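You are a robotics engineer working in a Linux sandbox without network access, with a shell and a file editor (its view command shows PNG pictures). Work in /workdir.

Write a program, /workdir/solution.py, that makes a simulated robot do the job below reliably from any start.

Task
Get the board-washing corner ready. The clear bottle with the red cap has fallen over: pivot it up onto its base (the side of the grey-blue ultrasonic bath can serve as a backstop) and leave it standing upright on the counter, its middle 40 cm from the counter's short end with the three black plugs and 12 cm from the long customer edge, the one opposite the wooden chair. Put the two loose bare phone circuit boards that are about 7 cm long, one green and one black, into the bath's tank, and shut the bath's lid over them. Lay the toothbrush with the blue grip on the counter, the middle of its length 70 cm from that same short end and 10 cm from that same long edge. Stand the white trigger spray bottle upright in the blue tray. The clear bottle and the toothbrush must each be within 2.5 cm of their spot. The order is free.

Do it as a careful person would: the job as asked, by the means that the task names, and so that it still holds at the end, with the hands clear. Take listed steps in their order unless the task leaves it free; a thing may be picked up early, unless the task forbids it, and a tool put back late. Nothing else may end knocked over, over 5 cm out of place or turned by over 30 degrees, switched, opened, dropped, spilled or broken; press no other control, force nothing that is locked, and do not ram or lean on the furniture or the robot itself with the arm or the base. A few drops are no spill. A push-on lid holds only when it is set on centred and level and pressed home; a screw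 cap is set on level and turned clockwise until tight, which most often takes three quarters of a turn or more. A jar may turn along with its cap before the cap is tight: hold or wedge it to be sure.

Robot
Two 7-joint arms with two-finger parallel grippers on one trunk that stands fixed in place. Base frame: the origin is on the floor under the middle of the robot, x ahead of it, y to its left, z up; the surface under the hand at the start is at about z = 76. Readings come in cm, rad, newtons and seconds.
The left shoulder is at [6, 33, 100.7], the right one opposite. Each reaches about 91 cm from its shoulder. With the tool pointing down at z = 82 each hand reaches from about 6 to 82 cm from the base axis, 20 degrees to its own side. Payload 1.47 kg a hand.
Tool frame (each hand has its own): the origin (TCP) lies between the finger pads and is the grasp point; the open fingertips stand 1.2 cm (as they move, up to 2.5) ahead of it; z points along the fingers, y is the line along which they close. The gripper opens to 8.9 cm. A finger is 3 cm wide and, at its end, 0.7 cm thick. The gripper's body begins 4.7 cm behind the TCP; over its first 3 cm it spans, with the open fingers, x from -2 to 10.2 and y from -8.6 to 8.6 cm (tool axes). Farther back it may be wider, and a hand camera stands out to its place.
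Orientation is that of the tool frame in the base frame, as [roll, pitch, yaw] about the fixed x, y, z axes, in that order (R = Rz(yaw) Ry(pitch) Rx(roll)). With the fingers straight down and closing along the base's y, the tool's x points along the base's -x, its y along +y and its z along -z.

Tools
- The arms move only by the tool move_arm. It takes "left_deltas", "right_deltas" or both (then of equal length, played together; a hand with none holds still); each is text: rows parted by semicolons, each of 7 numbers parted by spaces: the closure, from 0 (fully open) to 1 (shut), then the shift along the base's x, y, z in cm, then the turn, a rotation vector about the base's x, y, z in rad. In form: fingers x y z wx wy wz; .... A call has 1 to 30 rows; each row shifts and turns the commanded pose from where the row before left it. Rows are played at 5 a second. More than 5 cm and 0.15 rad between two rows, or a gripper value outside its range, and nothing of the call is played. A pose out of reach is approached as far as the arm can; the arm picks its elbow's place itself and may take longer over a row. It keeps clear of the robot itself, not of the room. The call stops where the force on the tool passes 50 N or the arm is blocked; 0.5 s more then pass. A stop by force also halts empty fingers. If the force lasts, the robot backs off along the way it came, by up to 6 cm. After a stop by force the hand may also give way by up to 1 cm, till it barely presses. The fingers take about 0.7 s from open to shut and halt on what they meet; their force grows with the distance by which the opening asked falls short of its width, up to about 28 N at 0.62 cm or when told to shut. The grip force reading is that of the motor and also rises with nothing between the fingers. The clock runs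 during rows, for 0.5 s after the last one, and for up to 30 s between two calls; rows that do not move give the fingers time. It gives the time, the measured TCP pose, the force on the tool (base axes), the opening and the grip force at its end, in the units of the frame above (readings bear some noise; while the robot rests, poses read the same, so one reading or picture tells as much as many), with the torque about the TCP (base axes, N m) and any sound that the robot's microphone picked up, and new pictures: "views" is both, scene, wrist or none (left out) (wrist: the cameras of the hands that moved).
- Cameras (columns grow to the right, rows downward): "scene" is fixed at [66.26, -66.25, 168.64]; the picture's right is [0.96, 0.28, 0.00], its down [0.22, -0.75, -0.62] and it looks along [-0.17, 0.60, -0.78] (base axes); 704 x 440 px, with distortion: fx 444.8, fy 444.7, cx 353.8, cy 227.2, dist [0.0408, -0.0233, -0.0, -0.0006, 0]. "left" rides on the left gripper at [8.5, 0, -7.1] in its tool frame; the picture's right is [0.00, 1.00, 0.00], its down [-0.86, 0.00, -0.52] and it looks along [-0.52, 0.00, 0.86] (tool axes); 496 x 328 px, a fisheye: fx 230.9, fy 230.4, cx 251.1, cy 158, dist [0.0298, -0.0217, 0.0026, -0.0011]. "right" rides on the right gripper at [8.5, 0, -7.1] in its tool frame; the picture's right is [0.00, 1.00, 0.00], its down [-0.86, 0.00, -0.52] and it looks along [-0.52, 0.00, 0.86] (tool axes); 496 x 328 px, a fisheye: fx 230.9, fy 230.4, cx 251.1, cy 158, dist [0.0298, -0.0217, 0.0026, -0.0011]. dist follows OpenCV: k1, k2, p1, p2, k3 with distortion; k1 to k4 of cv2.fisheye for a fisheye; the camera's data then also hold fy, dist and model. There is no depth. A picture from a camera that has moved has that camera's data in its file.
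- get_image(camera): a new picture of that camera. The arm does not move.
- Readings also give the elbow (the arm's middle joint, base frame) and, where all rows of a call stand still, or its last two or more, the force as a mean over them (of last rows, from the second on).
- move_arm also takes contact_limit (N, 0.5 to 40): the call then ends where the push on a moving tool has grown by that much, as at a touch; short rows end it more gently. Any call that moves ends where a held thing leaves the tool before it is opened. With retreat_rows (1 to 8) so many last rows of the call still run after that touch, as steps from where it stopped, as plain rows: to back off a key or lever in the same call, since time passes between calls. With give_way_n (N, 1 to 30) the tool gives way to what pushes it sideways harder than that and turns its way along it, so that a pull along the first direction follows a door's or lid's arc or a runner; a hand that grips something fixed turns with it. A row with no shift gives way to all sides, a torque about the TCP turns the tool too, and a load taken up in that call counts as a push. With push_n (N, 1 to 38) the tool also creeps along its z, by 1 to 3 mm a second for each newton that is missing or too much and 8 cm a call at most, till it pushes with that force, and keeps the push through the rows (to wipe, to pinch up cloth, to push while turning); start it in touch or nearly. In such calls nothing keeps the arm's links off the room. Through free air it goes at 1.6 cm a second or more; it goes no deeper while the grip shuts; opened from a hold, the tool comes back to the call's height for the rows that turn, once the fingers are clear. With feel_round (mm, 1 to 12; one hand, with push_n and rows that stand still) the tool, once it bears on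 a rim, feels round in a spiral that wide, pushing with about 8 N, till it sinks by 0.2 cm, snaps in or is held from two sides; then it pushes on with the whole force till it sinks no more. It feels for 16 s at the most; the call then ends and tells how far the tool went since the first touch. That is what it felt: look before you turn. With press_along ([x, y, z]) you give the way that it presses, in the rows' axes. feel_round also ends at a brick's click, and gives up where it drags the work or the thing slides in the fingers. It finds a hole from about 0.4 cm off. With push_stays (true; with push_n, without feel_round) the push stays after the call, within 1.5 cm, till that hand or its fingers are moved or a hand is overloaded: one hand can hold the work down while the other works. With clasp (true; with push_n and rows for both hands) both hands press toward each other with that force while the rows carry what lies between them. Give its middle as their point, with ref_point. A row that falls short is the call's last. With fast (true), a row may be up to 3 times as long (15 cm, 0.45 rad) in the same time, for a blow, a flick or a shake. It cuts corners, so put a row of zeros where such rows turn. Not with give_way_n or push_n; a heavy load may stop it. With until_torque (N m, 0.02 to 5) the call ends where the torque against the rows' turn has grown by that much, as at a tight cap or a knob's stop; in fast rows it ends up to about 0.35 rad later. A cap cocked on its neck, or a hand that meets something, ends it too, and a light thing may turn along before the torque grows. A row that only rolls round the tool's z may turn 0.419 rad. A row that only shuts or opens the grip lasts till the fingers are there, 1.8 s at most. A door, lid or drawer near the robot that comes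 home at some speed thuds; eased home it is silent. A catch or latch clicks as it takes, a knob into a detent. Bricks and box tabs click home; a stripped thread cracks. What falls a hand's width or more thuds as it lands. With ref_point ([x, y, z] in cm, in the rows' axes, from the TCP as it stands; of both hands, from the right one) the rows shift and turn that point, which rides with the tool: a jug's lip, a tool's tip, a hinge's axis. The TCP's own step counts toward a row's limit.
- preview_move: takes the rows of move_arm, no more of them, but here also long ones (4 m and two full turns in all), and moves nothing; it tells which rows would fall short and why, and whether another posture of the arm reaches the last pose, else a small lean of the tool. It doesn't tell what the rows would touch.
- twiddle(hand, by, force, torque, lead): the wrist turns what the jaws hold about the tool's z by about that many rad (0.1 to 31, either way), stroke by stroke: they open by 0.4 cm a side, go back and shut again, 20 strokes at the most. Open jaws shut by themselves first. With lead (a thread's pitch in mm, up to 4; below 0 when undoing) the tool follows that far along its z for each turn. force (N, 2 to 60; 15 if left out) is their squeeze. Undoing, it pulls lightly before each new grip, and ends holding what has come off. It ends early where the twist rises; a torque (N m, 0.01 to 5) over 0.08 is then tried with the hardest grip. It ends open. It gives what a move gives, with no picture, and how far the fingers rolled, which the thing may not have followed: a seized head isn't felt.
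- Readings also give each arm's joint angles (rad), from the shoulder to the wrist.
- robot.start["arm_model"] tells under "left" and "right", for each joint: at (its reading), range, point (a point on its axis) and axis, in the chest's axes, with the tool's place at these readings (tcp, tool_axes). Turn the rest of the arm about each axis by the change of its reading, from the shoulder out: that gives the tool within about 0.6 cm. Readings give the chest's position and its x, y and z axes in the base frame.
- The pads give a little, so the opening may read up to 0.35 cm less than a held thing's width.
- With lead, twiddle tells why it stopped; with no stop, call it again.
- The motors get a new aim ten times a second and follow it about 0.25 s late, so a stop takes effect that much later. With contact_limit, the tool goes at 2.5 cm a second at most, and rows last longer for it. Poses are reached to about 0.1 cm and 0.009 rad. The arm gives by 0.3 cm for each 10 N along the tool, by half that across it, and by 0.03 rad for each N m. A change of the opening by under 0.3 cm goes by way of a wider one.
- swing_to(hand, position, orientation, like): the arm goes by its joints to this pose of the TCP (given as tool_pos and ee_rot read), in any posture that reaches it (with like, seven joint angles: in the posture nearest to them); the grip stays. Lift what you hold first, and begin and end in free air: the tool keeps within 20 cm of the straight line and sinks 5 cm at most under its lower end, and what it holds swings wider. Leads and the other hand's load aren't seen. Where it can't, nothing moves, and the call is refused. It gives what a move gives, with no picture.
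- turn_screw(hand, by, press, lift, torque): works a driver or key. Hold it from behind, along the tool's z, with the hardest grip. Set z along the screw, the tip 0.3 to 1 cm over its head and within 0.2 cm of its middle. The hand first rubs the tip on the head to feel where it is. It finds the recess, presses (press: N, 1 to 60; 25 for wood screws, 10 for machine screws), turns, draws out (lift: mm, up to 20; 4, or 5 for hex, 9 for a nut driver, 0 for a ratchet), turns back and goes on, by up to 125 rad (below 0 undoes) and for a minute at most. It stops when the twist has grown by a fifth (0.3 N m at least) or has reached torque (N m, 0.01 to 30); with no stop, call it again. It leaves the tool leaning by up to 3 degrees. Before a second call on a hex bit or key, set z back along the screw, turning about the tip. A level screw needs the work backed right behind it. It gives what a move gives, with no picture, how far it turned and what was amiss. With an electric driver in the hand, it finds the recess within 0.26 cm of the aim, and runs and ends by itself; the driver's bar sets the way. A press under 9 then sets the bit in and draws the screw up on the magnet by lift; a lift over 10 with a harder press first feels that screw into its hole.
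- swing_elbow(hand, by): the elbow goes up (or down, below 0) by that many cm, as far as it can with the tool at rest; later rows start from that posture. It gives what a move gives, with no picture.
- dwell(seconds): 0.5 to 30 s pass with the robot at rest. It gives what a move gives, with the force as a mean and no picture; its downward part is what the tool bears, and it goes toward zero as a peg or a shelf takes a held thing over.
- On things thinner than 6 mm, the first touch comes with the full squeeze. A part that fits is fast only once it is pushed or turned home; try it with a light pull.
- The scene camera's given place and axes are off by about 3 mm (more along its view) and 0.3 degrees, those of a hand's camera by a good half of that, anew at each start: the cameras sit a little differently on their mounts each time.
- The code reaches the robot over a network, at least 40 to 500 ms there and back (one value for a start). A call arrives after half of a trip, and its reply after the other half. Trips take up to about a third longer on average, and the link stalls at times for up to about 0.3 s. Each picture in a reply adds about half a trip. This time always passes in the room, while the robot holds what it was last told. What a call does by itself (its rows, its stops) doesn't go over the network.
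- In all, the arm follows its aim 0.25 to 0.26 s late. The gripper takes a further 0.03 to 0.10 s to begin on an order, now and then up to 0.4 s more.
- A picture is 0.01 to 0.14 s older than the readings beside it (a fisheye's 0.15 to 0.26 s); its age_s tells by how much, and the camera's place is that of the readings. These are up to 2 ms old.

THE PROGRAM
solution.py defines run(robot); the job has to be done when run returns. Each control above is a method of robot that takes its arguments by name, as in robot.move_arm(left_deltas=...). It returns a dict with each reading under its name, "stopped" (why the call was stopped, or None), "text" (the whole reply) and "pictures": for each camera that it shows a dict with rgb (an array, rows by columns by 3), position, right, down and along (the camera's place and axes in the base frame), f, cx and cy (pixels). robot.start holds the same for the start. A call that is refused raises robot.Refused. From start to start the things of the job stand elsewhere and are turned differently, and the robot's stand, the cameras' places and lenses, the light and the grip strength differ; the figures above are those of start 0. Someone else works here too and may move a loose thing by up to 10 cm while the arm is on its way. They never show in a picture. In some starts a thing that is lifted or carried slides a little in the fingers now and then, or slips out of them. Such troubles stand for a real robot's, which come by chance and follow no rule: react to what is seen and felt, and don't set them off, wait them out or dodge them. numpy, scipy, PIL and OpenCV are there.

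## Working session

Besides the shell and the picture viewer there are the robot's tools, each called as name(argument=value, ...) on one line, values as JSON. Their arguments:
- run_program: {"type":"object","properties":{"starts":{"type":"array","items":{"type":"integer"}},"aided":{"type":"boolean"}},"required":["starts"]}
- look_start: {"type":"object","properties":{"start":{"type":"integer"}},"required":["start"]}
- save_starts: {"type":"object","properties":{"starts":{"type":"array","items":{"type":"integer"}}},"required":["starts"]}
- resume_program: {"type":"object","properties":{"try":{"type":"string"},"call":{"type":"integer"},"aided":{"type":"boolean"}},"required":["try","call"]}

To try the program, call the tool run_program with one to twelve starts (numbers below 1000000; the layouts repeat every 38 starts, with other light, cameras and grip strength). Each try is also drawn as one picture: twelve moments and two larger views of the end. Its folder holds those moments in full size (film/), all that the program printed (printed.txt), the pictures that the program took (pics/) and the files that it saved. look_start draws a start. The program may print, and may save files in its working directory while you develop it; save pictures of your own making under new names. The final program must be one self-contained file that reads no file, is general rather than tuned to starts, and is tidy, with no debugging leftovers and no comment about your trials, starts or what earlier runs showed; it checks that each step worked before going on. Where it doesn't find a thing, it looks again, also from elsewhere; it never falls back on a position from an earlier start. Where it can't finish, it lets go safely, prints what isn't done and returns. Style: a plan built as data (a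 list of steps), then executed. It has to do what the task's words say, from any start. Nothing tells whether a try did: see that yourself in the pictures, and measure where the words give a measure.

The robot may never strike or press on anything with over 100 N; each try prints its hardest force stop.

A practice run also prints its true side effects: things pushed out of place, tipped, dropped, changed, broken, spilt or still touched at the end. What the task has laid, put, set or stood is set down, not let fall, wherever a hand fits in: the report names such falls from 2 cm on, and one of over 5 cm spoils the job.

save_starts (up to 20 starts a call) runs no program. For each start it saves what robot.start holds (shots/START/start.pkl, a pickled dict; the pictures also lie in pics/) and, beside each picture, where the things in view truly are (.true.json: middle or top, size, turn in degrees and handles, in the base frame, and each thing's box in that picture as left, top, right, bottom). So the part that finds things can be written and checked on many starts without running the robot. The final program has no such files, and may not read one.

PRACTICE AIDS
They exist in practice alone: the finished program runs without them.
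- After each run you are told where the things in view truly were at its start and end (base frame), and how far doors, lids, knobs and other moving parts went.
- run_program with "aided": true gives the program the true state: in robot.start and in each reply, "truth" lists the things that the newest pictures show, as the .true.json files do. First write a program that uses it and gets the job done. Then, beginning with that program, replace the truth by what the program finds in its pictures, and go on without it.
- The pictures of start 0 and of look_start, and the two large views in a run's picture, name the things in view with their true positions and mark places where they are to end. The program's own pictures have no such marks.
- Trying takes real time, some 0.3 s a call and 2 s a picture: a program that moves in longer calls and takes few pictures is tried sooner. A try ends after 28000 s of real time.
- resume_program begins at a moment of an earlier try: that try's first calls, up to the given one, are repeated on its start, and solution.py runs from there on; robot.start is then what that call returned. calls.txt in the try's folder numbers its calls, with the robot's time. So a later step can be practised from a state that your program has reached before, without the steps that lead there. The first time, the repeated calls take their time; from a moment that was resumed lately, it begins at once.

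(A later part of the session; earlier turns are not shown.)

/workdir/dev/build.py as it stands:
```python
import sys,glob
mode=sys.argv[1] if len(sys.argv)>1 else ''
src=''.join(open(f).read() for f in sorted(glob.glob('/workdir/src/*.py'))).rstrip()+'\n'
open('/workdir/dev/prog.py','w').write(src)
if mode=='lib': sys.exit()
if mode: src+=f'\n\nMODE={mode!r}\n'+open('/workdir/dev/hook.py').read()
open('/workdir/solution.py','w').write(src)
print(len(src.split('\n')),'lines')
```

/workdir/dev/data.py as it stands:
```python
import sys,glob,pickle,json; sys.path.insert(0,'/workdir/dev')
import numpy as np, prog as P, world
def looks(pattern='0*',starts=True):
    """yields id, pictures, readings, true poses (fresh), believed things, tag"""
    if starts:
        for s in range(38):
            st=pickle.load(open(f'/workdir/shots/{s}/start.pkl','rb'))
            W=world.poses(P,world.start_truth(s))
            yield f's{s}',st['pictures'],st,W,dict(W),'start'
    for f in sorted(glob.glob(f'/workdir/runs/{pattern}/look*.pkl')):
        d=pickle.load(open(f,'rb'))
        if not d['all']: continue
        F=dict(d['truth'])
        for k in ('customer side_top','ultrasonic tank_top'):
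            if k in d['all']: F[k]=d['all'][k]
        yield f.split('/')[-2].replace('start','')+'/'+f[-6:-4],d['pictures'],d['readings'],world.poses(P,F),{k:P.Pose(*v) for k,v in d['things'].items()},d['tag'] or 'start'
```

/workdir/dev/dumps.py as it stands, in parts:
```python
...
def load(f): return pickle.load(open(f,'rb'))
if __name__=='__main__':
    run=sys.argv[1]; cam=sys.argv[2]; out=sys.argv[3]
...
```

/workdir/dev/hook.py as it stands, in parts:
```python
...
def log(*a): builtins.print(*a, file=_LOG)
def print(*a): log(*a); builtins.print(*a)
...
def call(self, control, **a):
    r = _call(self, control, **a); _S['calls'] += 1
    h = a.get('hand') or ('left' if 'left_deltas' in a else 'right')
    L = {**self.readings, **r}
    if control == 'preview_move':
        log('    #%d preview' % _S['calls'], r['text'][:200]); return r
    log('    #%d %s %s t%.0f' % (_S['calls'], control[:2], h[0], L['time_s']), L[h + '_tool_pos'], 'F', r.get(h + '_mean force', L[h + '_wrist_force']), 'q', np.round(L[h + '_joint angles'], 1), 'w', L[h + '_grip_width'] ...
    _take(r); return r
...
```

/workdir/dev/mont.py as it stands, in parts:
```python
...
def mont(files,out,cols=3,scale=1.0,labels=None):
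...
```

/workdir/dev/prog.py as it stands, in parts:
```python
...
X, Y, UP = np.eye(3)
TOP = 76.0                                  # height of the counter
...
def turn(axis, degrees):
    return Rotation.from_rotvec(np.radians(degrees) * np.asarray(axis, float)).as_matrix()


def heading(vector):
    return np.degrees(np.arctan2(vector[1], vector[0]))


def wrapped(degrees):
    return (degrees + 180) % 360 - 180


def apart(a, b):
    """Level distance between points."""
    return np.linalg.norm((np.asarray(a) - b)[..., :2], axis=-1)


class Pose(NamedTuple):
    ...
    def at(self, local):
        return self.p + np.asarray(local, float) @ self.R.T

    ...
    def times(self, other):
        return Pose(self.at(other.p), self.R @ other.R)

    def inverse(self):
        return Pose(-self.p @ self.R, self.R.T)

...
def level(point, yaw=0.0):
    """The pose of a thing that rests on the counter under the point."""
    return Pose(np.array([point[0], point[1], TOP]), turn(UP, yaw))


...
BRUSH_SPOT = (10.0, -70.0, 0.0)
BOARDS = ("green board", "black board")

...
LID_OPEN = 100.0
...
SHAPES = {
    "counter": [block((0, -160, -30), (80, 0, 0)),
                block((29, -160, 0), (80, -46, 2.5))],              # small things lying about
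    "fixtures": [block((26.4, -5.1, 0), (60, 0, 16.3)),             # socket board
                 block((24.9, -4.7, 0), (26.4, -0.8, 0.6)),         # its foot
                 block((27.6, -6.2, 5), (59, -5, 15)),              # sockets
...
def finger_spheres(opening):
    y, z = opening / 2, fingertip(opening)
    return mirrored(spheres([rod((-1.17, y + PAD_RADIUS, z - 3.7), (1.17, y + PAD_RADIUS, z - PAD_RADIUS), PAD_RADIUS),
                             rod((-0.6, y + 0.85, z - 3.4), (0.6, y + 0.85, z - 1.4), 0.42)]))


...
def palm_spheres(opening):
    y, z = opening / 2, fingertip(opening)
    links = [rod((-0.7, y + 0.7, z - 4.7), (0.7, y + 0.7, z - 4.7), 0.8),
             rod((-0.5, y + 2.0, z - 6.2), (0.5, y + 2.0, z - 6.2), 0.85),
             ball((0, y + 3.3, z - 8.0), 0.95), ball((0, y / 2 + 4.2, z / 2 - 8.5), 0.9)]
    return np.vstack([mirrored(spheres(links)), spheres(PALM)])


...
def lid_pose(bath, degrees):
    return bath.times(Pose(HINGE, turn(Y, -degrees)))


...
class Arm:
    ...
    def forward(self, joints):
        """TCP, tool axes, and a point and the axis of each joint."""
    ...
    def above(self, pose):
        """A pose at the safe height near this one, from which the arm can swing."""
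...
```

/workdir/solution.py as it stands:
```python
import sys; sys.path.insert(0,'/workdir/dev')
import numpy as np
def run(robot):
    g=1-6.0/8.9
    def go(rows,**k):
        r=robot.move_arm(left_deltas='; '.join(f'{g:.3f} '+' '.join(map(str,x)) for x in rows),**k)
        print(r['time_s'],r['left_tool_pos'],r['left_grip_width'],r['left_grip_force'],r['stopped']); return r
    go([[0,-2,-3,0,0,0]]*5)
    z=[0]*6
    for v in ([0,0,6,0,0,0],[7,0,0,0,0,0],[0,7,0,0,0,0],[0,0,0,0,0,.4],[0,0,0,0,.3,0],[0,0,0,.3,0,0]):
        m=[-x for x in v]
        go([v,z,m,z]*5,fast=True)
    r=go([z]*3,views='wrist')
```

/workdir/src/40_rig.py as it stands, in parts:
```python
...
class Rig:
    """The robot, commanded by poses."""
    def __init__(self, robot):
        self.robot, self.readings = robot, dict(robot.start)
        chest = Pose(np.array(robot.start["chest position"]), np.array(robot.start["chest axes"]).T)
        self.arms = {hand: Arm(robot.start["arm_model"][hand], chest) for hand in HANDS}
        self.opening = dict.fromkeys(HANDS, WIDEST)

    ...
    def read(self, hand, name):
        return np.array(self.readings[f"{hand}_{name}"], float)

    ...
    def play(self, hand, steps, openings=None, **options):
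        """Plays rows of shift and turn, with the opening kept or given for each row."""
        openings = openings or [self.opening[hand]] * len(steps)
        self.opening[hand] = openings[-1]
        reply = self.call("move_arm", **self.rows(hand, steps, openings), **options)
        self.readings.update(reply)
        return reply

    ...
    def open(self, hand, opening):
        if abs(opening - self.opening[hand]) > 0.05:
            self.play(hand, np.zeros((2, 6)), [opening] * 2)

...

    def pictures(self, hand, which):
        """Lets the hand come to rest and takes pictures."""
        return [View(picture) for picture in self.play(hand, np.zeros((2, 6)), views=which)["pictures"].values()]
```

View /workdir/v/a.png

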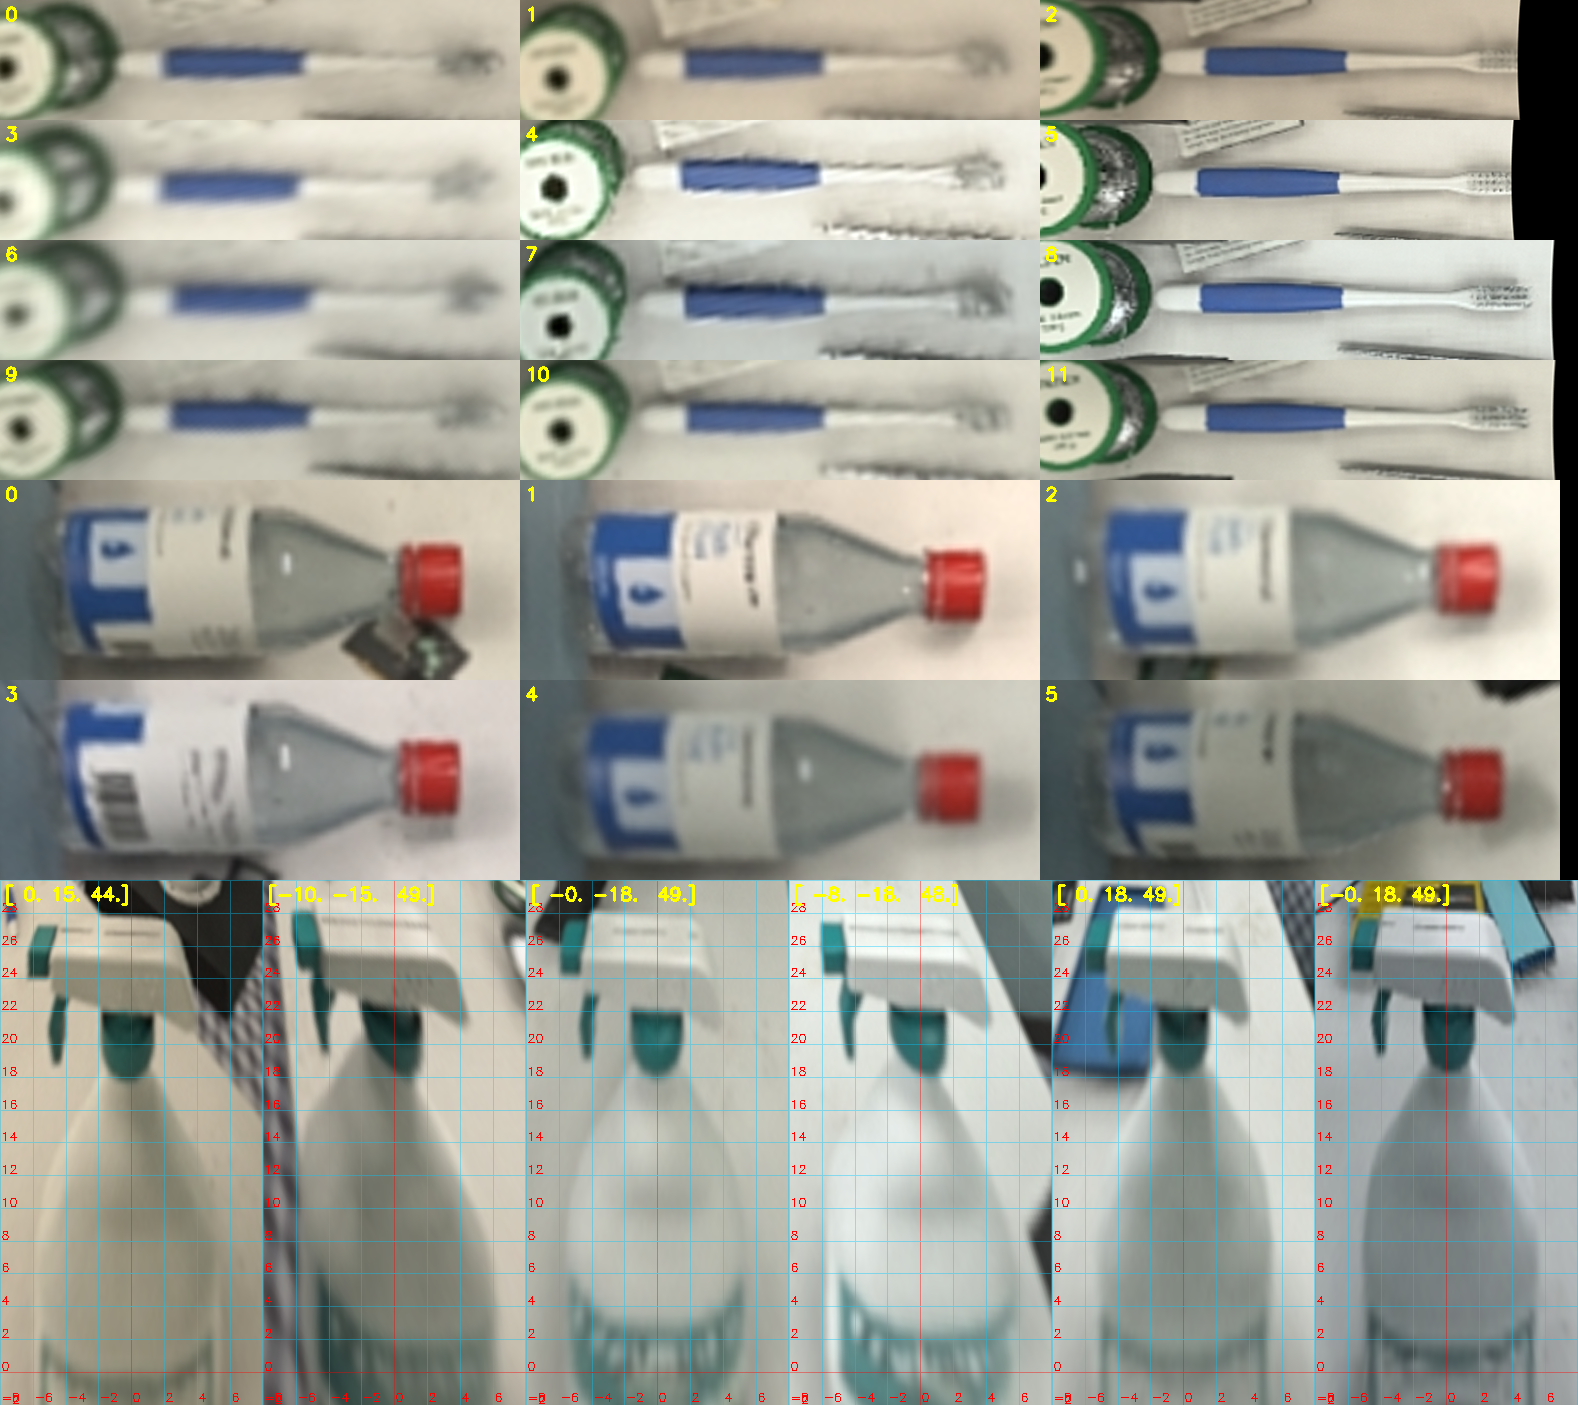

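```bash
cd /workdir && cat > src/50_vision.py <<'EOF'
# -------------------------------------------------------------------------------------- vision
# A thing is found by drawing its coloured parts as a camera would see them, and sliding and turning
# that drawing over the picture, both laid flat onto a level plane at the height of those parts.

IN, OUT, ANY = 1, 2, 3                      # a part has the colour, lacks it, or tells nothing


def ramp(values, low, high):
    return np.clip((values - low) / (high - low), 0, 1)


class Tones:
    """Of each pixel of a flattened picture: lightness, and red and blue as logarithms against green."""

    def __init__(self, rgb, pitch):
        red, green, blue = np.log(np.maximum(rgb, 0) + 0.04).transpose(2, 0, 1)
        self.red, self.blue, self.light, self.pitch = red - green, blue - green, rgb.mean(2), pitch
        self.green = -(self.red + self.blue) / 2

    def against(self, operation, size):
        """Lightness relative to the surroundings, with dark or bright things under that size taken out."""
        kernel = np.ones((int(size / self.pitch) | 1,) * 2, np.uint8)
        return self.light / (cv2.morphologyEx(self.light, operation, kernel) + 1e-3)

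    def dark(self, full, none, size=8):
        return ramp(self.against(cv2.MORPH_CLOSE, size), none, full)


COLOURS = {
    "worktop": lambda t: ramp(t.light - 3 * np.maximum(t.blue, 0), 0.45, 0.8),
    "slate": lambda t: ramp(t.blue - t.red, 0.08, 0.18) * ramp(t.red, -0.04, -0.09) * ramp(t.blue, 0, 0.04),
    "red": lambda t: ramp(t.red, 0.25, 0.55) * ramp(np.abs(t.blue), 0.35, 0.2),
    "blue": lambda t: ramp(t.blue, 0.12, 0.24) * ramp(t.red, 0.05, -0.05),
    "teal": lambda t: ramp(t.red, -0.15, -0.4) * ramp(np.abs(t.blue), 0.2, 0.12),
    "green": lambda t: ramp(t.green, 0.03, 0.1) * ramp(t.blue, 0.02, -0.02),
    "black": lambda t: t.dark(0.55, 0.8) * ramp(np.hypot(t.red, t.blue), 0.22, 0.12),
    "dark": lambda t: t.dark(0.6, 0.85),
    "dim": lambda t: t.dark(0.75, 0.92),
    "speck": lambda t: t.dark(0.85, 0.98, 3),
    "ridge": lambda t: ramp(t.against(cv2.MORPH_OPEN, 1.5), 1.0, 1.08),
}


def box(low, high):
    return np.array(list(product(*zip(low, high))), float)


def drum(*rings):
    """Points on circles round the z axis, each given by its height and radius."""
    return np.array([(radius * np.cos(angle), radius * np.sin(angle), z)
                     for z, radius in rings for angle in np.radians(np.arange(0, 360, 20))])


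class Look(NamedTuple):
    """How a thing shows when it rests in one way."""
    rest: Pose                              # the thing's pose where its anchor is at the origin and its yaw zero
    height: float                           # of the anchor, the middle of its most striking part
    size: float                             # of that part
    reach: float                            # of the drawing round the anchor
    pitch: float                            # of the drawing's pixels
    ring: float                             # width of the surroundings that should lack the colour
    layers: tuple                           # weight, colour, and parts in the order of painting
    needs: float                            # the least quality of a fit
    turns: range = range(0, 360, 15)


def at_rest(x=0.0, y=0.0, z=0.0, axes=np.eye(3)):
    return Pose(np.array([x, y, z], float), axes)


def board_looks(colour):
    plate = [(IN, box((-3.6, -2.2, 0.1), (1.9, 2.2, 0.1))), (IN, box((-3.6, -2.2, 0.1), (3.6, 0.6, 0.1))),
             (ANY, box((-2.9, -0.7, 0.1), (-0.6, 1.4, 0.1))), (ANY, box((2.3, -1.5, 0.1), (3.3, 0.1, 0.1)))]
    notch = [(ANY, box((-9, -9, 0.1), (9, 9, 0.1))), (OUT, box((2.2, 0.9, 0.1), (3.6, 2.2, 0.1))),
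             (IN, box((1.9, -2.2, 0.1), (3.6, 0.6, 0.1))), plate[3]]
    layers = ((0.55, colour, plate), (0.25, "dark", plate), (0.2, "dark", notch))
    return [Look(at_rest(axes=turn(X, roll)), 0.1, 5, 5.5, 0.08, 0.7, layers, 0.55) for roll in (0, 180)]


CAP = [(IN, drum((17.3, 1.7), (20.2, 1.7)))]
SHOULDER = [(ANY, drum((0, 3.3), (9.5, 3.3))), (IN, drum((9.8, 3.25), (11, 3.1), (16.5, 1.35))), (ANY, CAP[0][1])]
TANK_MOUTH = box((-4, -6.7, 9.8), (4, 6.7, 9.8))
LOOKS = {
    "counter": [Look(at_rest(-13, 40), 0, 0, 52, 0.25, 3, (
        (1, "worktop", [(ANY, box((0, -160, 0), (80, 0, 0))), (ANY, box((22, -9, 0), (80, 9, 0))),
                        (IN, box((0, -160, 0), (4, 0, 0))), (IN, box((0, -4, 0), (22, 0, 0)))]),),
        0.55, range(-66, 67, 6))],
    "bath": [Look(at_rest(), 9.8, 12, 17, 0.1, 1.2, (
        (1, "slate", [(IN, box((-5.2, -13.5, 0.5), (5.2, -7.8, 7))), (ANY, box((-4.3, -12.9, 7), (-1.3, -8.2, 7))),
                      (ANY, box((1.6, -11.7, 7), (3.6, -9.7, 7))), (IN, box((-5.2, -7.8, 0.5), (5.2, 7.8, 9.8))),
                      (OUT, TANK_MOUTH), (ANY, lid_pose(at_rest(), LID_OPEN).at(box((0, -8, 0), (10.6, 8, 2.6))))]),),
        0.5)],
    "bottle": [Look(at_rest(-18.75, 0, 3.2, turn(Y, 90)), 3.2, 3.2, 12, 0.1, 0.8,
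                    ((0.65, "red", CAP), (0.35, "dim", SHOULDER)), 0.6, range(0, 360, 10)),
               Look(at_rest(), 18.75, 3.4, 5, 0.06, 0.7, ((1, "red", CAP),), 0.75, range(1))],
    "tray": [Look(at_rest(), 1, 11, 12, 0.15, 1, ((1, "blue", [(IN, box((-7.9, -4.9, 0.3), (7.9, 4.9, 1.6)))]),),
                  0.7, range(0, 180, 10))],
    "brush": [Look(at_rest(3.7), 0.7, 2.5, 14.5, 0.1, 0.6, (
        (0.7, "blue", [(IN, box((-7.3, -0.7, 0.4), (-0.1, 0.7, 1.1)))]),
        (0.15, "ridge", [(IN, box((0.4, -0.3, 0.7), (6, 0.3, 0.7)))]),
        (0.15, "speck", [(IN, box((7, -0.5, 0.8), (9.3, 0.5, 1.6)))])), 0.55, range(0, 360, 10))],
    "sprayer": [Look(at_rest(), 22, 3, 11, 0.08, 0.6, (
        (1, "teal", [(ANY, box((-5.2, -3, 1), (5.2, 3, 10))), (ANY, box((-4.8, -0.6, 19.7), (-3.8, 0.6, 24))),
                     (IN, drum((20.5, 1.55), (23, 1.55))), (IN, box((-5.9, -0.85, 25.1), (-4.6, 0.85, 26.8))),
                     (OUT, box((-4.5, -1.3, 24), (2.6, 1.3, 26.9))), (OUT, box((-2, -1.3, 23.2), (3.6, 1.3, 25))),
                     (IN, box((-5.9, -0.85, 26.8), (-4.6, 0.85, 26.8)))]),), 0.55)],
    "green board": board_looks("green"),
    "black board": board_looks("black"),
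}


class View:
    """A picture, balanced to the white of the counter, and the camera that took it."""

    def __init__(self, picture, robot_spheres):
        self.origin = np.array(picture["position"], float)
        self.axes = np.array([picture["right"], picture["down"], picture["along"]], float)
        self.focal = np.array([picture["f"], picture.get("fy", picture["f"])])
        self.centre = np.array([picture["cx"], picture["cy"]])
        self.dist, self.fisheye = picture["dist"], picture["model"] == "fisheye"
        rgb = np.asarray(picture["rgb"], np.float32)
        self.clear = np.zeros(rgb.shape[:2], np.uint8)
        cv2.circle(self.clear, self.centre.astype(int).tolist(), int(1.08 * self.focal[0]), 1, -1)
        ranges = np.linalg.norm(robot_spheres[:, :3] - self.origin, axis=1)
        for pixel, radius, distance in zip(self.project(robot_spheres[:, :3]), robot_spheres[:, 3], ranges):
            if distance > radius + 4:
                cv2.circle(self.clear, pixel.astype(int).tolist(), int(self.focal[0] * (radius + 0.3) / distance), 0, -1)
        light = rgb.mean(2)
        low, high = np.percentile(light, (80, 95))
        self.rgb = rgb / (rgb[(light >= low) & (light <= high)].mean(0) + 1)

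    def project(self, points):
        """Pixels of the points; those that the lens can't take in lie far outside the picture."""
        local = (points - self.origin) @ self.axes.T
        off_axis = np.hypot(local[..., 0], local[..., 1]) + 1e-9
        angle = np.arctan2(off_axis, local[..., 2])
        radius = angle if self.fisheye else np.tan(np.minimum(angle, 1.0))
        radius = radius * np.polyval([*(self.dist[::-1] if self.fisheye else self.dist[1::-1]), 1], radius ** 2)
        return self.centre + self.focal * local[..., :2] * (np.where(angle < 1.3, radius, 9) / off_axis)[..., None]


class Patch:
    """What a view shows of a level square round a point, as if seen from straight above."""

    def __init__(self, view, middle, reach, pitch, hiders):
        self.eye, self.middle, self.pitch, self.half = view.origin, middle, pitch, int(reach / pitch)
        ticks = np.arange(-self.half, self.half + 1) * pitch
        pixels = view.project(middle + ticks[:, None] * X + ticks[:, None, None] * Y).astype(np.float32)
        self.tones = Tones(cv2.remap(view.rgb, pixels, None, cv2.INTER_LINEAR, None, cv2.BORDER_REPLICATE), pitch)
        self.clear = cv2.remap(view.clear, pixels, None, cv2.INTER_NEAREST)
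        for corners in hiders:
            if corners[:, 2].max() > middle[2] + 0.5 and corners[:, 2].min() < self.eye[2] - 3:
                self.paint(self.clear, np.clip(corners, [-999, -999, middle[2]], 999), 0, middle)
        self.signs = cache(lambda colour: ((COLOURS[colour](self.tones) - 0.5) * self.clear).astype(np.float32))

    def paint(self, canvas, corners, value, middle):
        """Fills the outline that the corners have from the camera, on a square canvas round the middle."""
        sight = corners - self.eye
        flat = self.eye + sight * ((middle[2] - self.eye[2]) / np.minimum(sight[:, 2:], -3))
        pixels = (flat - middle)[:, :2] / self.pitch + len(canvas) // 2
        cv2.fillConvexPoly(canvas, cv2.convexHull(np.round(pixels * 16).astype(np.int32)), value, cv2.LINE_8, 4)

    def stencils(self, look, anchor):
        """For each layer its weight, its colour, and which pixels round the anchor should have and lack it."""
        pose, side = anchor.times(look.rest), 2 * int(look.reach / self.pitch) + 1
        brush = cv2.getStructuringElement(cv2.MORPH_ELLIPSE, (2 * round(look.ring / self.pitch) + 1,) * 2)
        for weight, colour, parts in look.layers:
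            canvas = np.zeros((side, side), np.uint8)
            for role, corners in parts:
                self.paint(canvas, pose.at(corners), role, anchor.p + look.height * UP)
            inside = (canvas == IN).astype(np.uint8)
            around = cv2.dilate(inside, brush) * ((canvas == 0) | (canvas == OUT))
            yield weight, colour, *(mask / np.float32(max(mask.sum(), 0.5 / self.pitch ** 2)) for mask in (inside, around))

    def match(self, look, yaw):
        """Slides the drawing over the patch; returns the best score and the anchor's pose for it."""
        scores = sum(weight * cv2.matchTemplate(self.signs(colour), inside - around, cv2.TM_CCORR)
                     for weight, colour, inside, around in self.stencils(look, level(self.middle, yaw)))
        row, column = np.array(np.unravel_index(scores.argmax(), scores.shape)) - len(scores) // 2
        return float(scores.max()), level(self.middle + self.pitch * (column * X + row * Y), yaw)

    def share(self, look, anchor):
        """How much of the drawing lies in clear view."""
        column, row = np.round((anchor.p - self.middle)[:2] / self.pitch).astype(int) + self.half
        half = int(look.reach / self.pitch)
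        clear = self.clear[row - half:row + half + 1, column - half:column + half + 1]
        return sum(weight * np.sum(clear * (inside + around)) / 2 for weight, _, inside, around in self.stencils(look, anchor))


class Sighting(NamedTuple):
    pose: Pose
    quality: float                          # 1 for a perfect fit of what is in clear view
    share: float                            # of the drawing in clear view
    doubt: float                            # how far off the pose may be


def fit(look, view, hiders, seed, slack, yaws):
    """The best fit of a look with its anchor near the seed, first roughly and then finely."""
    def patch(point, slack, pitch):
        return Patch(view, level(point).p + look.height * UP, look.reach + slack, pitch, hiders)

    def best(patch, yaws):
        return max((patch.match(look, yaw) for yaw in yaws), key=lambda match: match[0])

    if view.origin[2] < TOP + look.height + 8:
        return None
    rough = patch(seed, slack, 3 * look.pitch)
    if rough.clear.mean() < 0.05:
        return None
    score, anchor = best(rough, yaws)
    if score < 0.3 * look.needs:
        return None
    fine = patch(anchor.p, 8 * look.pitch, look.pitch)
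    for step in look.turns.step / np.array([3, 9, 27]) if len(look.turns) > 1 else [0]:
        score, anchor = best(fine, {anchor.yaw + k * step for k in (-1, 0, 1)})
    share = fine.share(look, anchor) + 1e-6
    sight = view.origin - fine.middle
    return Sighting(anchor.times(look.rest), score / share, share, 0.2 + 0.012 * (sight @ sight) / sight[2] / share)


def seeds(look, view, hiders, counter, count=4):
    """Places on the counter where the look's first colour stands out at about its size."""
    middle = counter.at((25, -70, look.height))
    if view.origin[2] < middle[2] + 8:
        return
    patch = Patch(view, middle, 80, 0.4, hiders)
    ticks = np.arange(-patch.half, patch.half + 1) * patch.pitch
    places = middle + ticks[:, None] * X + ticks[:, None, None] * Y
    x, y, _ = counter.local(places).transpose(2, 0, 1)
    colour = (patch.signs(look.layers[0][1]) + 0.5) * patch.clear * ((x > 0) & (x < 50) & (y < 0))
    narrow, wide = (cv2.GaussianBlur(colour, (0, 0), factor * look.size / patch.pitch) for factor in (0.3, 0.7))
    contrast = narrow - wide
    for _ in range(count):
        row, column = np.unravel_index(contrast.argmax(), contrast.shape)
        if contrast[row, column] > 0.06:
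            yield places[row, column]
        cv2.circle(contrast, (int(column), int(row)), int(0.8 * look.size / patch.pitch), 0, -1)


def hiders_of(name, things):
    """Corners of the boxes that may hide the thing."""
    own = {name, "counter", "robot", *{"bath": ["lid"]}.get(name, [])}
    return [pose.at(box(middle - half - radius, middle + half + radius))
            for other, pose in things.items() if other not in own for middle, half, radius in SHAPES[other]]


def find(name, views, things):
    return None
EOF
python3 - <<'EOF'
p='/workdir/src/40_rig.py'; s=open(p).read()
old=s[s.index('    def pictures'):]
new='''    def body(self):
        """Spheres that fill both arms and hands."""
        rows = []
        for hand, arm in self.arms.items():
            joints = arm.forward(self.read(hand, "joint angles")[None])[2][0]
            links = np.vstack([np.linspace(a, b, 10) for a, b in zip(joints[[0, 3, 4]], joints[[3, 4, 6]])])
            opening = round(float(self.read(hand, "grip_width")), 1)
            gripper = np.vstack([finger_spheres(opening), palm_spheres(opening)])
            gripper[:, :3] = self.pose(hand).at(gripper[:, :3])
            rows += [np.column_stack([links, np.full(len(links), 5.5)]), gripper]
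        return np.vstack(rows)

    def views(self):
        return [View(picture, self.body()) for picture in self.readings["pictures"].values()]

    def look(self, hand):
        """Lets the hand come to rest and takes pictures from it and from the scene camera."""
        self.play(hand, np.zeros((2, 6)), views="both")
        return self.views()


'''
s=s.replace(old,new); open(p,'w').write(s)
EOF
python3 dev/build.py lib
cat >> dev/data.py <<'EOF'
import types
_START={}
def views(id,pics,rd):
    if 'arm_model' in rd: st=rd
    else:
        run=id.split('/')[0]
        if run not in _START: _START[run]=pickle.load(open('/workdir/runs/'+run.replace('_','_start')+'/look00.pkl','rb'))['readings']
        st=_START[run]
    rig=P.Rig(types.SimpleNamespace(start=st)); rig.readings.update(rd); rig.readings['pictures']=pics
    return dict(zip(pics,rig.views()))
EOF
python3 - <<'EOF'
import sys; sys.path.insert(0,'/workdir/dev')
from data import *; import cv2; from mont import mont
ims=[]
for id,pics,rd,W,T,tag in looks('011_start41',False):
    if id[-2:] not in('00','05','06','08'): continue
    for k,v in views(id,pics,rd).items():
        im=(v.rgb*220).clip(0,255).astype(np.uint8)[...,::-1].copy(); im[v.clear==0,2]=255; ims.append(cv2.resize(im,(496,328)))
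mont(ims,'v/a.png',3)
EOF
```

```text
(no output)
```

View /workdir/v/a.png

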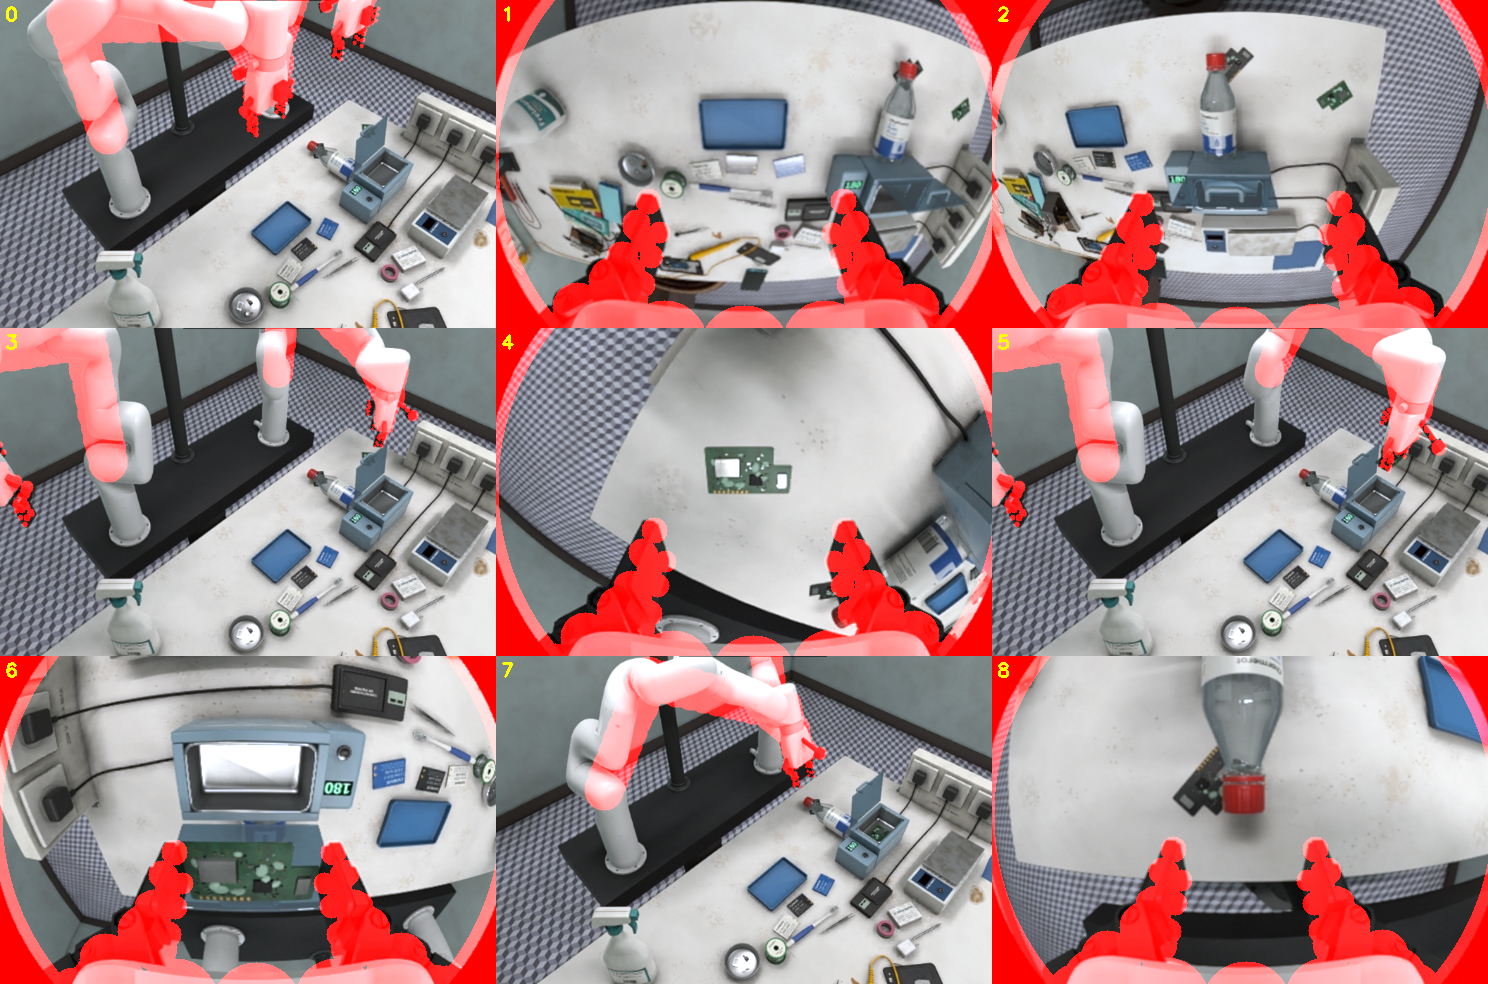

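```bash
cd /workdir && sed -i 's/int(1.08 \* self.focal\[0\])/int(1.12 * self.focal[0])/; s/(radius + 0.3) \/ distance/(radius + 0.45) \/ distance/' src/50_vision.py && python3 dev/build.py lib && cat > dev/veval.py <<'EOF'
import os; os.environ['OMP_NUM_THREADS']=os.environ['OPENBLAS_NUM_THREADS']='1'
import sys,time; sys.path.insert(0,'/workdir/dev')
from data import *; import cv2; cv2.setNumThreads(1)
SYM={'tray':180}
def world_of(W,T,rd):
    A={**T,**W}; A['fixtures']=A['counter']
    if 'lid' not in A: A['lid']=P.lid_pose(A['bath'],100)
    return A
def anchor_of(look,pose):
    a=pose.times(look.rest.inverse()); 
    return a
def err(name,got,true):
    if name=='bottle':
        if (got.R[2,2]>.9)!=(true.R[2,2]>.9): return 9.,0.,np.zeros(2)
        d=(got.at((0,0,19))-true.at((0,0,19)))[:2]
        return np.linalg.norm(d),0. if got.R[2,2]>.9 else P.wrapped(P.heading(got.R[:,2])-P.heading(true.R[:,2])),d
    y=P.wrapped(got.yaw-true.yaw)
    if name=='tray': y=(y+90)%180-90
    if 'board' in name and got.R[2,2]*true.R[2,2]<0: y=170
    return P.apart(got.p,true.p),y,true.local(got.p)[:2]
def job(item):
    id,pics,rd,W,T,tag=item; out=[]
    if 'counter' not in W: return out
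    A=world_of(W,T,rd)
    for k,v in views(id,pics,rd).items():
        for name in NAMES:
            if name not in W: continue
            true=W[name]
            if name=='bath' and A['lid'].R[0,0]>0.5: continue
            held=any(np.linalg.norm(true.p[:2]-rd[h+'_tool_pos'][:2])<6 and any(abs(rd[h+'_grip_width']-w)<.3 for w in (7.2,4.4,3.37,2.4,1.5)) for h in P.HANDS)
            if 'board' in name and true.p[2]>77 or held and name!='bath': continue
            H=P.hiders_of(name,A); t0=time.time(); S=[]
            for li,look in enumerate(P.LOOKS[name]):
                for seed in P.seeds(look,v,H,A['counter']):
                    s=P.fit(look,v,H,seed,0.5*look.size+1,look.turns)
                    if s: S.append((s.quality,s.share,s.doubt,*err(name,s.pose,true),li))
            t1=time.time()
            look=max(P.LOOKS[name],key=lambda l:anchor_of(l,true).R[2,2]); a=anchor_of(look,true)
            s=P.fit(look,v,H,a.p+[.4,-.3,0],1.5,[a.yaw+3])
            out.append(dict(id=id,cam=k,tag=tag,name=name,found=S,track=s and (s.quality,s.share,s.doubt,*err(name,s.pose,true)),t=(t1-t0,time.time()-t1)))
    return out
if __name__=='__main__':
    NAMES=[n.replace('_',' ') for n in sys.argv[1].split(',')]; step=int(sys.argv[2]) if len(sys.argv)>2 else 1
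    from multiprocessing import Pool
    items=[x for i,x in enumerate(looks('01[1-9]*')) if i%step==0]
    R=sum(Pool(2).map(job,items,4),[])
    np.set_printoptions(precision=2,suppress=True,linewidth=200)
    for name in NAMES:
        r=[x for x in R if x['name']==name]; pickle.dump(r,open(f'/tmp/ve_{name}.pkl','wb'))
        needs=P.LOOKS[name][0].needs
        print('==',name,len(r),'time',np.mean([x['t'] for x in r],0))
        for lo,hi in ((0,.6),(.6,1.1),(1.1,2),(2,3)):
            t=[x['track'] for x in r if x['track'] and x['track'][1]>.6 and lo<x['track'][2]<=hi]
            if t:
                a=np.array([x[:5] for x in t]); print(f' doubt {lo}-{hi} n={len(t)} q(2,10,50)',np.percentile(a[:,0],[2,10,50]),'err(50,90,100)',np.percentile(a[:,3],[50,90,100]),'yaw',np.percentile(abs(a[:,4]),[50,90,100]),'bias',np.median([x[5] for x in t],0))
        bad=lambda s:s[3]>max(2,1.5*s[2]) or abs(s[4])>25
        fp=sorted([(round(s[0],2),round(s[1],2),round(s[2],1),round(s[3],1),round(s[4]),x['id'],x['cam'][0]) for x in r for s in x['found'] if bad(s) and s[1]>.6 and s[2]<3 and not any(not bad(g) and g[0]*g[1]>s[0]*s[1] for g in x['found'])],reverse=True)
        print(' false:',*[' '.join(map(str,f))+';' for f in fp[:8]])
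        miss=[(x['id'],x['cam'][0],round(x['track'][2],1)) for x in r if x['track'] and x['track'][1]>.6 and x['track'][0]>needs and x['track'][2]<2 and not any(not bad(s) and s[0]>needs for s in x['found'])]
        print(' missed by search:',len(miss),miss[:8])
        low=sorted([(round(x['track'][0],2),round(x['track'][1],2),round(x['track'][2],1),x['id'],x['cam'][0]) for x in r if x['track'] and x['track'][1]>.6 and x['track'][2]<1.2])
        print(' lowest:',*[' '.join(map(str,f))+';' for f in low[:6]])
EOF
time python3 dev/veval.py green_board,black_board,tray,brush,bottle,sprayer,bath 3 2>&1 | sed 's/np.float64//g'
```

```text
== green board 142 time [0.53 0.03]
 doubt 0-0.6 n=6 q(2,10,50) [0.8  0.82 0.86] err(50,90,100) [0.19 0.35 0.48] yaw [0.89 1.72 2.  ] bias [-0.03  0.13]
 doubt 0.6-1.1 n=25 q(2,10,50) [0.4  0.61 0.86] err(50,90,100) [0.34 0.49 1.94] yaw [0.33 2.   3.67] bias [-0.06  0.04]
 doubt 1.1-2 n=35 q(2,10,50) [0.69 0.75 0.88] err(50,90,100) [0.47 0.81 1.52] yaw [0.33 2.   4.22] bias [0.08 0.07]
 doubt 2-3 n=20 q(2,10,50) [0.71 0.72 0.9 ] err(50,90,100) [0.42 1.02 1.62] yaw [0.56 4.22 4.22] bias [ 0.15 -0.2 ]
 false: 0.63 0.69 1.0 1.2 170 011_50/09 l; 0.61 0.81 0.8 2.2 148 011_50/09 l; 0.61 0.81 0.8 2.2 148 011_50/09 l; 0.58 0.85 1.4 52.5 -43 s9 r; 0.57 0.86 2.8 2.0 141 011_58/09 s; 0.57 0.83 2.8 7.4 -144 011_70/04 r; 0.57 0.67 1.7 56.3 142 011_50/09 l; 0.56 0.85 1.5 54.4 -92 s6 r;
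 missed by search: 0 []
 lowest: 0.29 1.0 1.1 s30 l; 0.52 0.8 0.8 011_50/09 l; 0.6 0.87 1.0 s6 l; 0.63 1.0 1.1 s21 l; 0.64 0.82 1.1 s9 l; 0.73 1.0 0.8 s18 l;
== black board 121 time [0.58 0.03]
 doubt 0-0.6 n=4 q(2,10,50) [0.79 0.79 0.84] err(50,90,100) [0.35 0.44 0.46] yaw [0.33 1.5  2.  ] bias [-0.13 -0.03]
 doubt 0.6-1.1 n=20 q(2,10,50) [0.64 0.69 0.84] err(50,90,100) [0.29 0.44 0.78] yaw [0.89 2.67 9.67] bias [0.1  0.04]
 doubt 1.1-2 n=31 q(2,10,50) [0.53 0.67 0.87] err(50,90,100) [0.4  0.78 1.09] yaw [0.33 3.   3.67] bias [ 0.05 -0.05]
 doubt 2-3 n=19 q(2,10,50) [0.27 0.28 0.84] err(50,90,100) [0.45 2.08 2.08] yaw [0.89 1.44 1.89] bias [ 0.21 -0.24]
 false: 0.67 0.84 1.0 40.7 -132 011_50/09 l; 0.66 1.0 1.0 34.5 3 011_69/02 l; 0.66 1.0 0.5 40.0 42 011_50/12 r; 0.66 1.0 0.5 40.0 42 011_50/12 r; 0.65 1.0 1.1 53.2 170 011_70/07 r; 0.65 1.0 1.0 45.2 170 011_46/07 l; 0.64 1.0 2.4 47.3 170 011_63/15 s; 0.64 1.0 2.4 37.6 170 011_63/09 s;
 missed by search: 3 [('s12', 's', (1.5)), ('s15', 'l', (1.2)), ('011_50/15', 'r', (1.2))]
 lowest: 0.5 0.83 1.1 s27 l; 0.54 0.83 1.1 011_50/00 l; 0.58 1.0 1.2 011_50/15 r; 0.64 0.66 0.9 011_63/09 l; 0.66 0.82 0.8 011_50/09 l; 0.7 1.0 0.7 011_63/12 l;
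== tray 127 time [0.1  0.01]
 doubt 0-0.6 n=7 q(2,10,50) [0.92 0.93 0.94] err(50,90,100) [0.25 0.32 0.32] yaw [0.33 0.78 0.78] bias [-0.01 -0.1 ]
 doubt 0.6-1.1 n=38 q(2,10,50) [0.76 0.83 0.93] err(50,90,100) [0.29 0.46 0.58] yaw [0.41 1.44 3.  ] bias [-0.    0.12]
 doubt 1.1-2 n=52 q(2,10,50) [0.75 0.87 0.94] err(50,90,100) [0.5  0.69 0.92] yaw [0.41 1.51 3.  ] bias [ 0.15 -0.05]
 doubt 2-3 n=13 q(2,10,50) [0.91 0.92 0.94] err(50,90,100) [0.51 0.61 0.88] yaw [0.33 0.76 1.15] bias [ 0.15 -0.1 ]
 false:
 missed by search: 0 []
 lowest: 0.74 1.0 0.9 s24 r; 0.77 1.0 0.9 s6 r; 0.82 1.0 0.9 s15 r; 0.82 1.0 0.9 s9 r; 0.83 1.0 1.0 s30 r; 0.84 1.0 1.0 s12 r;
== brush 240 time [0.52 0.06]
 doubt 0-0.6 n=1 q(2,10,50) [0.73 0.73 0.73] err(50,90,100) [0.5 0.5 0.5] yaw [0.33 0.33 0.33] bias [0.48 0.15]
 doubt 0.6-1.1 n=17 q(2,10,50) [0.6  0.61 0.67] err(50,90,100) [0.3  0.43 0.45] yaw [0.33 0.78 1.15] bias [0.06 0.01]
 doubt 1.1-2 n=135 q(2,10,50) [0.48 0.52 0.66] err(50,90,100) [0.35 0.8  1.12] yaw [0.41 0.96 4.11] bias [0.07 0.09]
 doubt 2-3 n=26 q(2,10,50) [0.54 0.57 0.66] err(50,90,100) [0.62 0.77 1.01] yaw [0.33 0.78 1.89] bias [-0.13 -0.14]
 false: 0.59 0.96 1.2 6.8 -178 011_70/16 r; 0.59 0.96 1.2 6.8 -178 011_70/16 r; 0.57 1.0 1.2 6.4 -175 011_70/13 r; 0.57 1.0 1.2 6.4 -176 011_70/13 r; 0.53 1.0 2.0 6.7 -178 011_67/26 s; 0.53 1.0 2.0 6.7 -178 011_67/26 s; 0.53 1.0 1.8 6.9 -174 011_41/01 l; 0.53 1.0 1.8 6.9 -174 011_41/01 l;
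 missed by search: 4 [('011_41/01', 'l', (1.8)), ('011_70/13', 'r', (1.2)), ('011_70/16', 'r', (1.1)), ('011_73/30', 'l', (1.6))]
 lowest: 0.52 1.0 1.2 011_41/25 r; 0.55 1.0 1.2 011_46/04 r; 0.55 1.0 1.2 011_67/02 l; 0.57 1.0 1.2 011_41/04 r; 0.6 1.0 0.9 011_43/03 r; 0.6 1.0 1.0 011_58/03 r;
== bottle 220 time [0.26 0.02]
 doubt 0-0.6 n=18 q(2,10,50) [0.57 0.75 0.89] err(50,90,100) [0.25 0.51 0.57] yaw [0.   0.23 1.89] bias [0.22 0.  ]
 doubt 0.6-1.1 n=49 q(2,10,50) [0.51 0.53 0.58] err(50,90,100) [0.36 0.69 0.97] yaw [1.81 7.81 7.81] bias [-0.16 -0.03]
 doubt 1.1-2 n=40 q(2,10,50) [0.36 0.46 0.86] err(50,90,100) [0.44 1.48 1.81] yaw [0.   1.82 7.81] bias [-0.26 -0.  ]
 doubt 2-3 n=43 q(2,10,50) [0.45 0.49 0.85] err(50,90,100) [0.74 1.47 2.03] yaw [0.   3.06 7.81] bias [-0.26  0.24]
 false: 0.67 1.0 0.8 0.5 104 s24 l; 0.67 1.0 0.8 0.5 104 s24 l; 0.64 1.0 0.7 0.2 88 s18 l; 0.64 1.0 0.7 0.2 87 s18 l; 0.63 1.0 1.1 0.4 -26 011_63/00 r; 0.63 1.0 1.1 0.4 -26 011_63/00 r; 0.63 1.0 1.1 0.4 -26 011_63/00 r; 0.63 0.65 2.8 9.0 0 011_63/30 r;
 missed by search: 1 [('s24', 'l', (0.8))]
 lowest: 0.48 0.64 0.8 011_58/06 l; 0.51 1.0 0.7 011_50/00 l; 0.51 1.0 0.7 s18 l; 0.52 1.0 0.8 011_73/00 l; 0.52 1.0 1.0 s30 r; 0.53 1.0 0.8 s0 l;
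== sprayer 256 time [0.17 0.02]
 doubt 0-0.6 n=12 q(2,10,50) [0.33 0.39 0.69] err(50,90,100) [0.29 0.54 0.64] yaw [1.06 4.04 5.78] bias [-0.12  0.07]
 doubt 0.6-1.1 n=5 q(2,10,50) [0.57 0.58 0.63] err(50,90,100) [0.52 0.67 0.74] yaw [1.89 5.27 7.44] bias [-0.08 -0.06]
 doubt 1.1-2 n=78 q(2,10,50) [0.38 0.59 0.73] err(50,90,100) [0.46 0.82 1.42] yaw [3.94 5.17 6.33] bias [-0.06  0.11]
 doubt 2-3 n=26 q(2,10,50) [0.29 0.49 0.64] err(50,90,100) [0.66 0.75 1.28] yaw [1.89 3.89 4.67] bias [-0.32  0.02]
 false: 0.76 1.0 2.0 0.2 164 s27 r; 0.75 0.99 1.8 0.4 30 s33 r; 0.75 0.98 1.9 0.4 27 s33 r; 0.75 0.87 1.8 0.6 114 s9 r; 0.72 0.71 2.3 46.2 77 011_44/02 l; 0.71 1.0 1.6 0.2 97 s18 r; 0.71 1.0 1.6 0.1 94 s18 r; 0.71 0.69 2.4 38.1 26 011_69/02 l;
 missed by search: 12 [('s18', 'r', (1.7)), ('011_43/27', 'r', (0.5)), ('011_46/04', 'r', (0.6)), ('011_52/04', 'r', (0.5)), ('011_52/25', 'r', (0.5)), ('011_63/27', 'r', (0.7)), ('011_63/30', 'r', (0.5)), ('011_67/26', 'r', (0.5))]
 lowest: 0.32 1.0 0.5 011_46/22 r; 0.38 1.0 0.5 011_41/25 r; 0.45 1.0 0.5 011_58/24 r; 0.46 1.0 1.1 s21 r; 0.57 1.0 0.5 011_73/21 r; 0.57 1.0 1.0 011_69/23 r;
== bath 212 time [0.27 0.04]
 doubt 0-0.6 n=17 q(2,10,50) [0.36 0.4  0.71] err(50,90,100) [0.22 0.5  0.51] yaw [0.33 0.89 1.33] bias [0.2  0.14]
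 doubt 0.6-1.1 n=12 q(2,10,50) [0.57 0.66 0.81] err(50,90,100) [0.32 0.36 0.57] yaw [0.33 1.79 2.44] bias [-0.1   0.25]
 doubt 1.1-2 n=77 q(2,10,50) [0.43 0.71 0.81] err(50,90,100) [0.4  0.64 2.28] yaw [0.78 1.62 9.67] bias [-0.2  0.1]
 doubt 2-3 n=40 q(2,10,50) [0.43 0.61 0.75] err(50,90,100) [0.6  1.13 1.48] yaw [0.78 3.   9.67] bias [-0.2  0.1]
 false: 0.69 1.0 1.6 11.6 -1 s6 l; 0.66 1.0 1.6 11.4 2 s6 l; 0.66 0.8 1.8 2.8 12 011_73/00 r; 0.64 0.64 2.4 1.5 53 011_58/00 r; 0.63 0.74 0.9 29.7 -98 011_44/17 l; 0.62 0.78 3.0 19.8 -36 s33 r; 0.62 0.77 2.9 18.1 -29 s33 r; 0.61 1.0 1.6 10.8 1 s24 l;
 missed by search: 18 [('s3', 'r', (1.6)), ('s18', 's', (1.5)), ('s18', 'r', (1.9)), ('011_43/00', 'r', (1.9)), ('011_63/06', 'l', (0.7)), ('011_67/02', 's', (1.8)), ('011_67/05', 's', (1.8)), ('011_67/08', 's', (1.9))]
 lowest: 0.36 0.9 0.5 011_73/30 l; 0.36 0.93 0.5 011_46/16 l; 0.42 0.9 0.5 011_70/16 r; 0.42 0.92 0.5 011_52/19 l; 0.42 0.93 0.5 011_58/18 l; 0.45 0.92 0.5 011_41/19 l;
real	4m3.622s
user	8m1.236s
sys	0m0.925s
```

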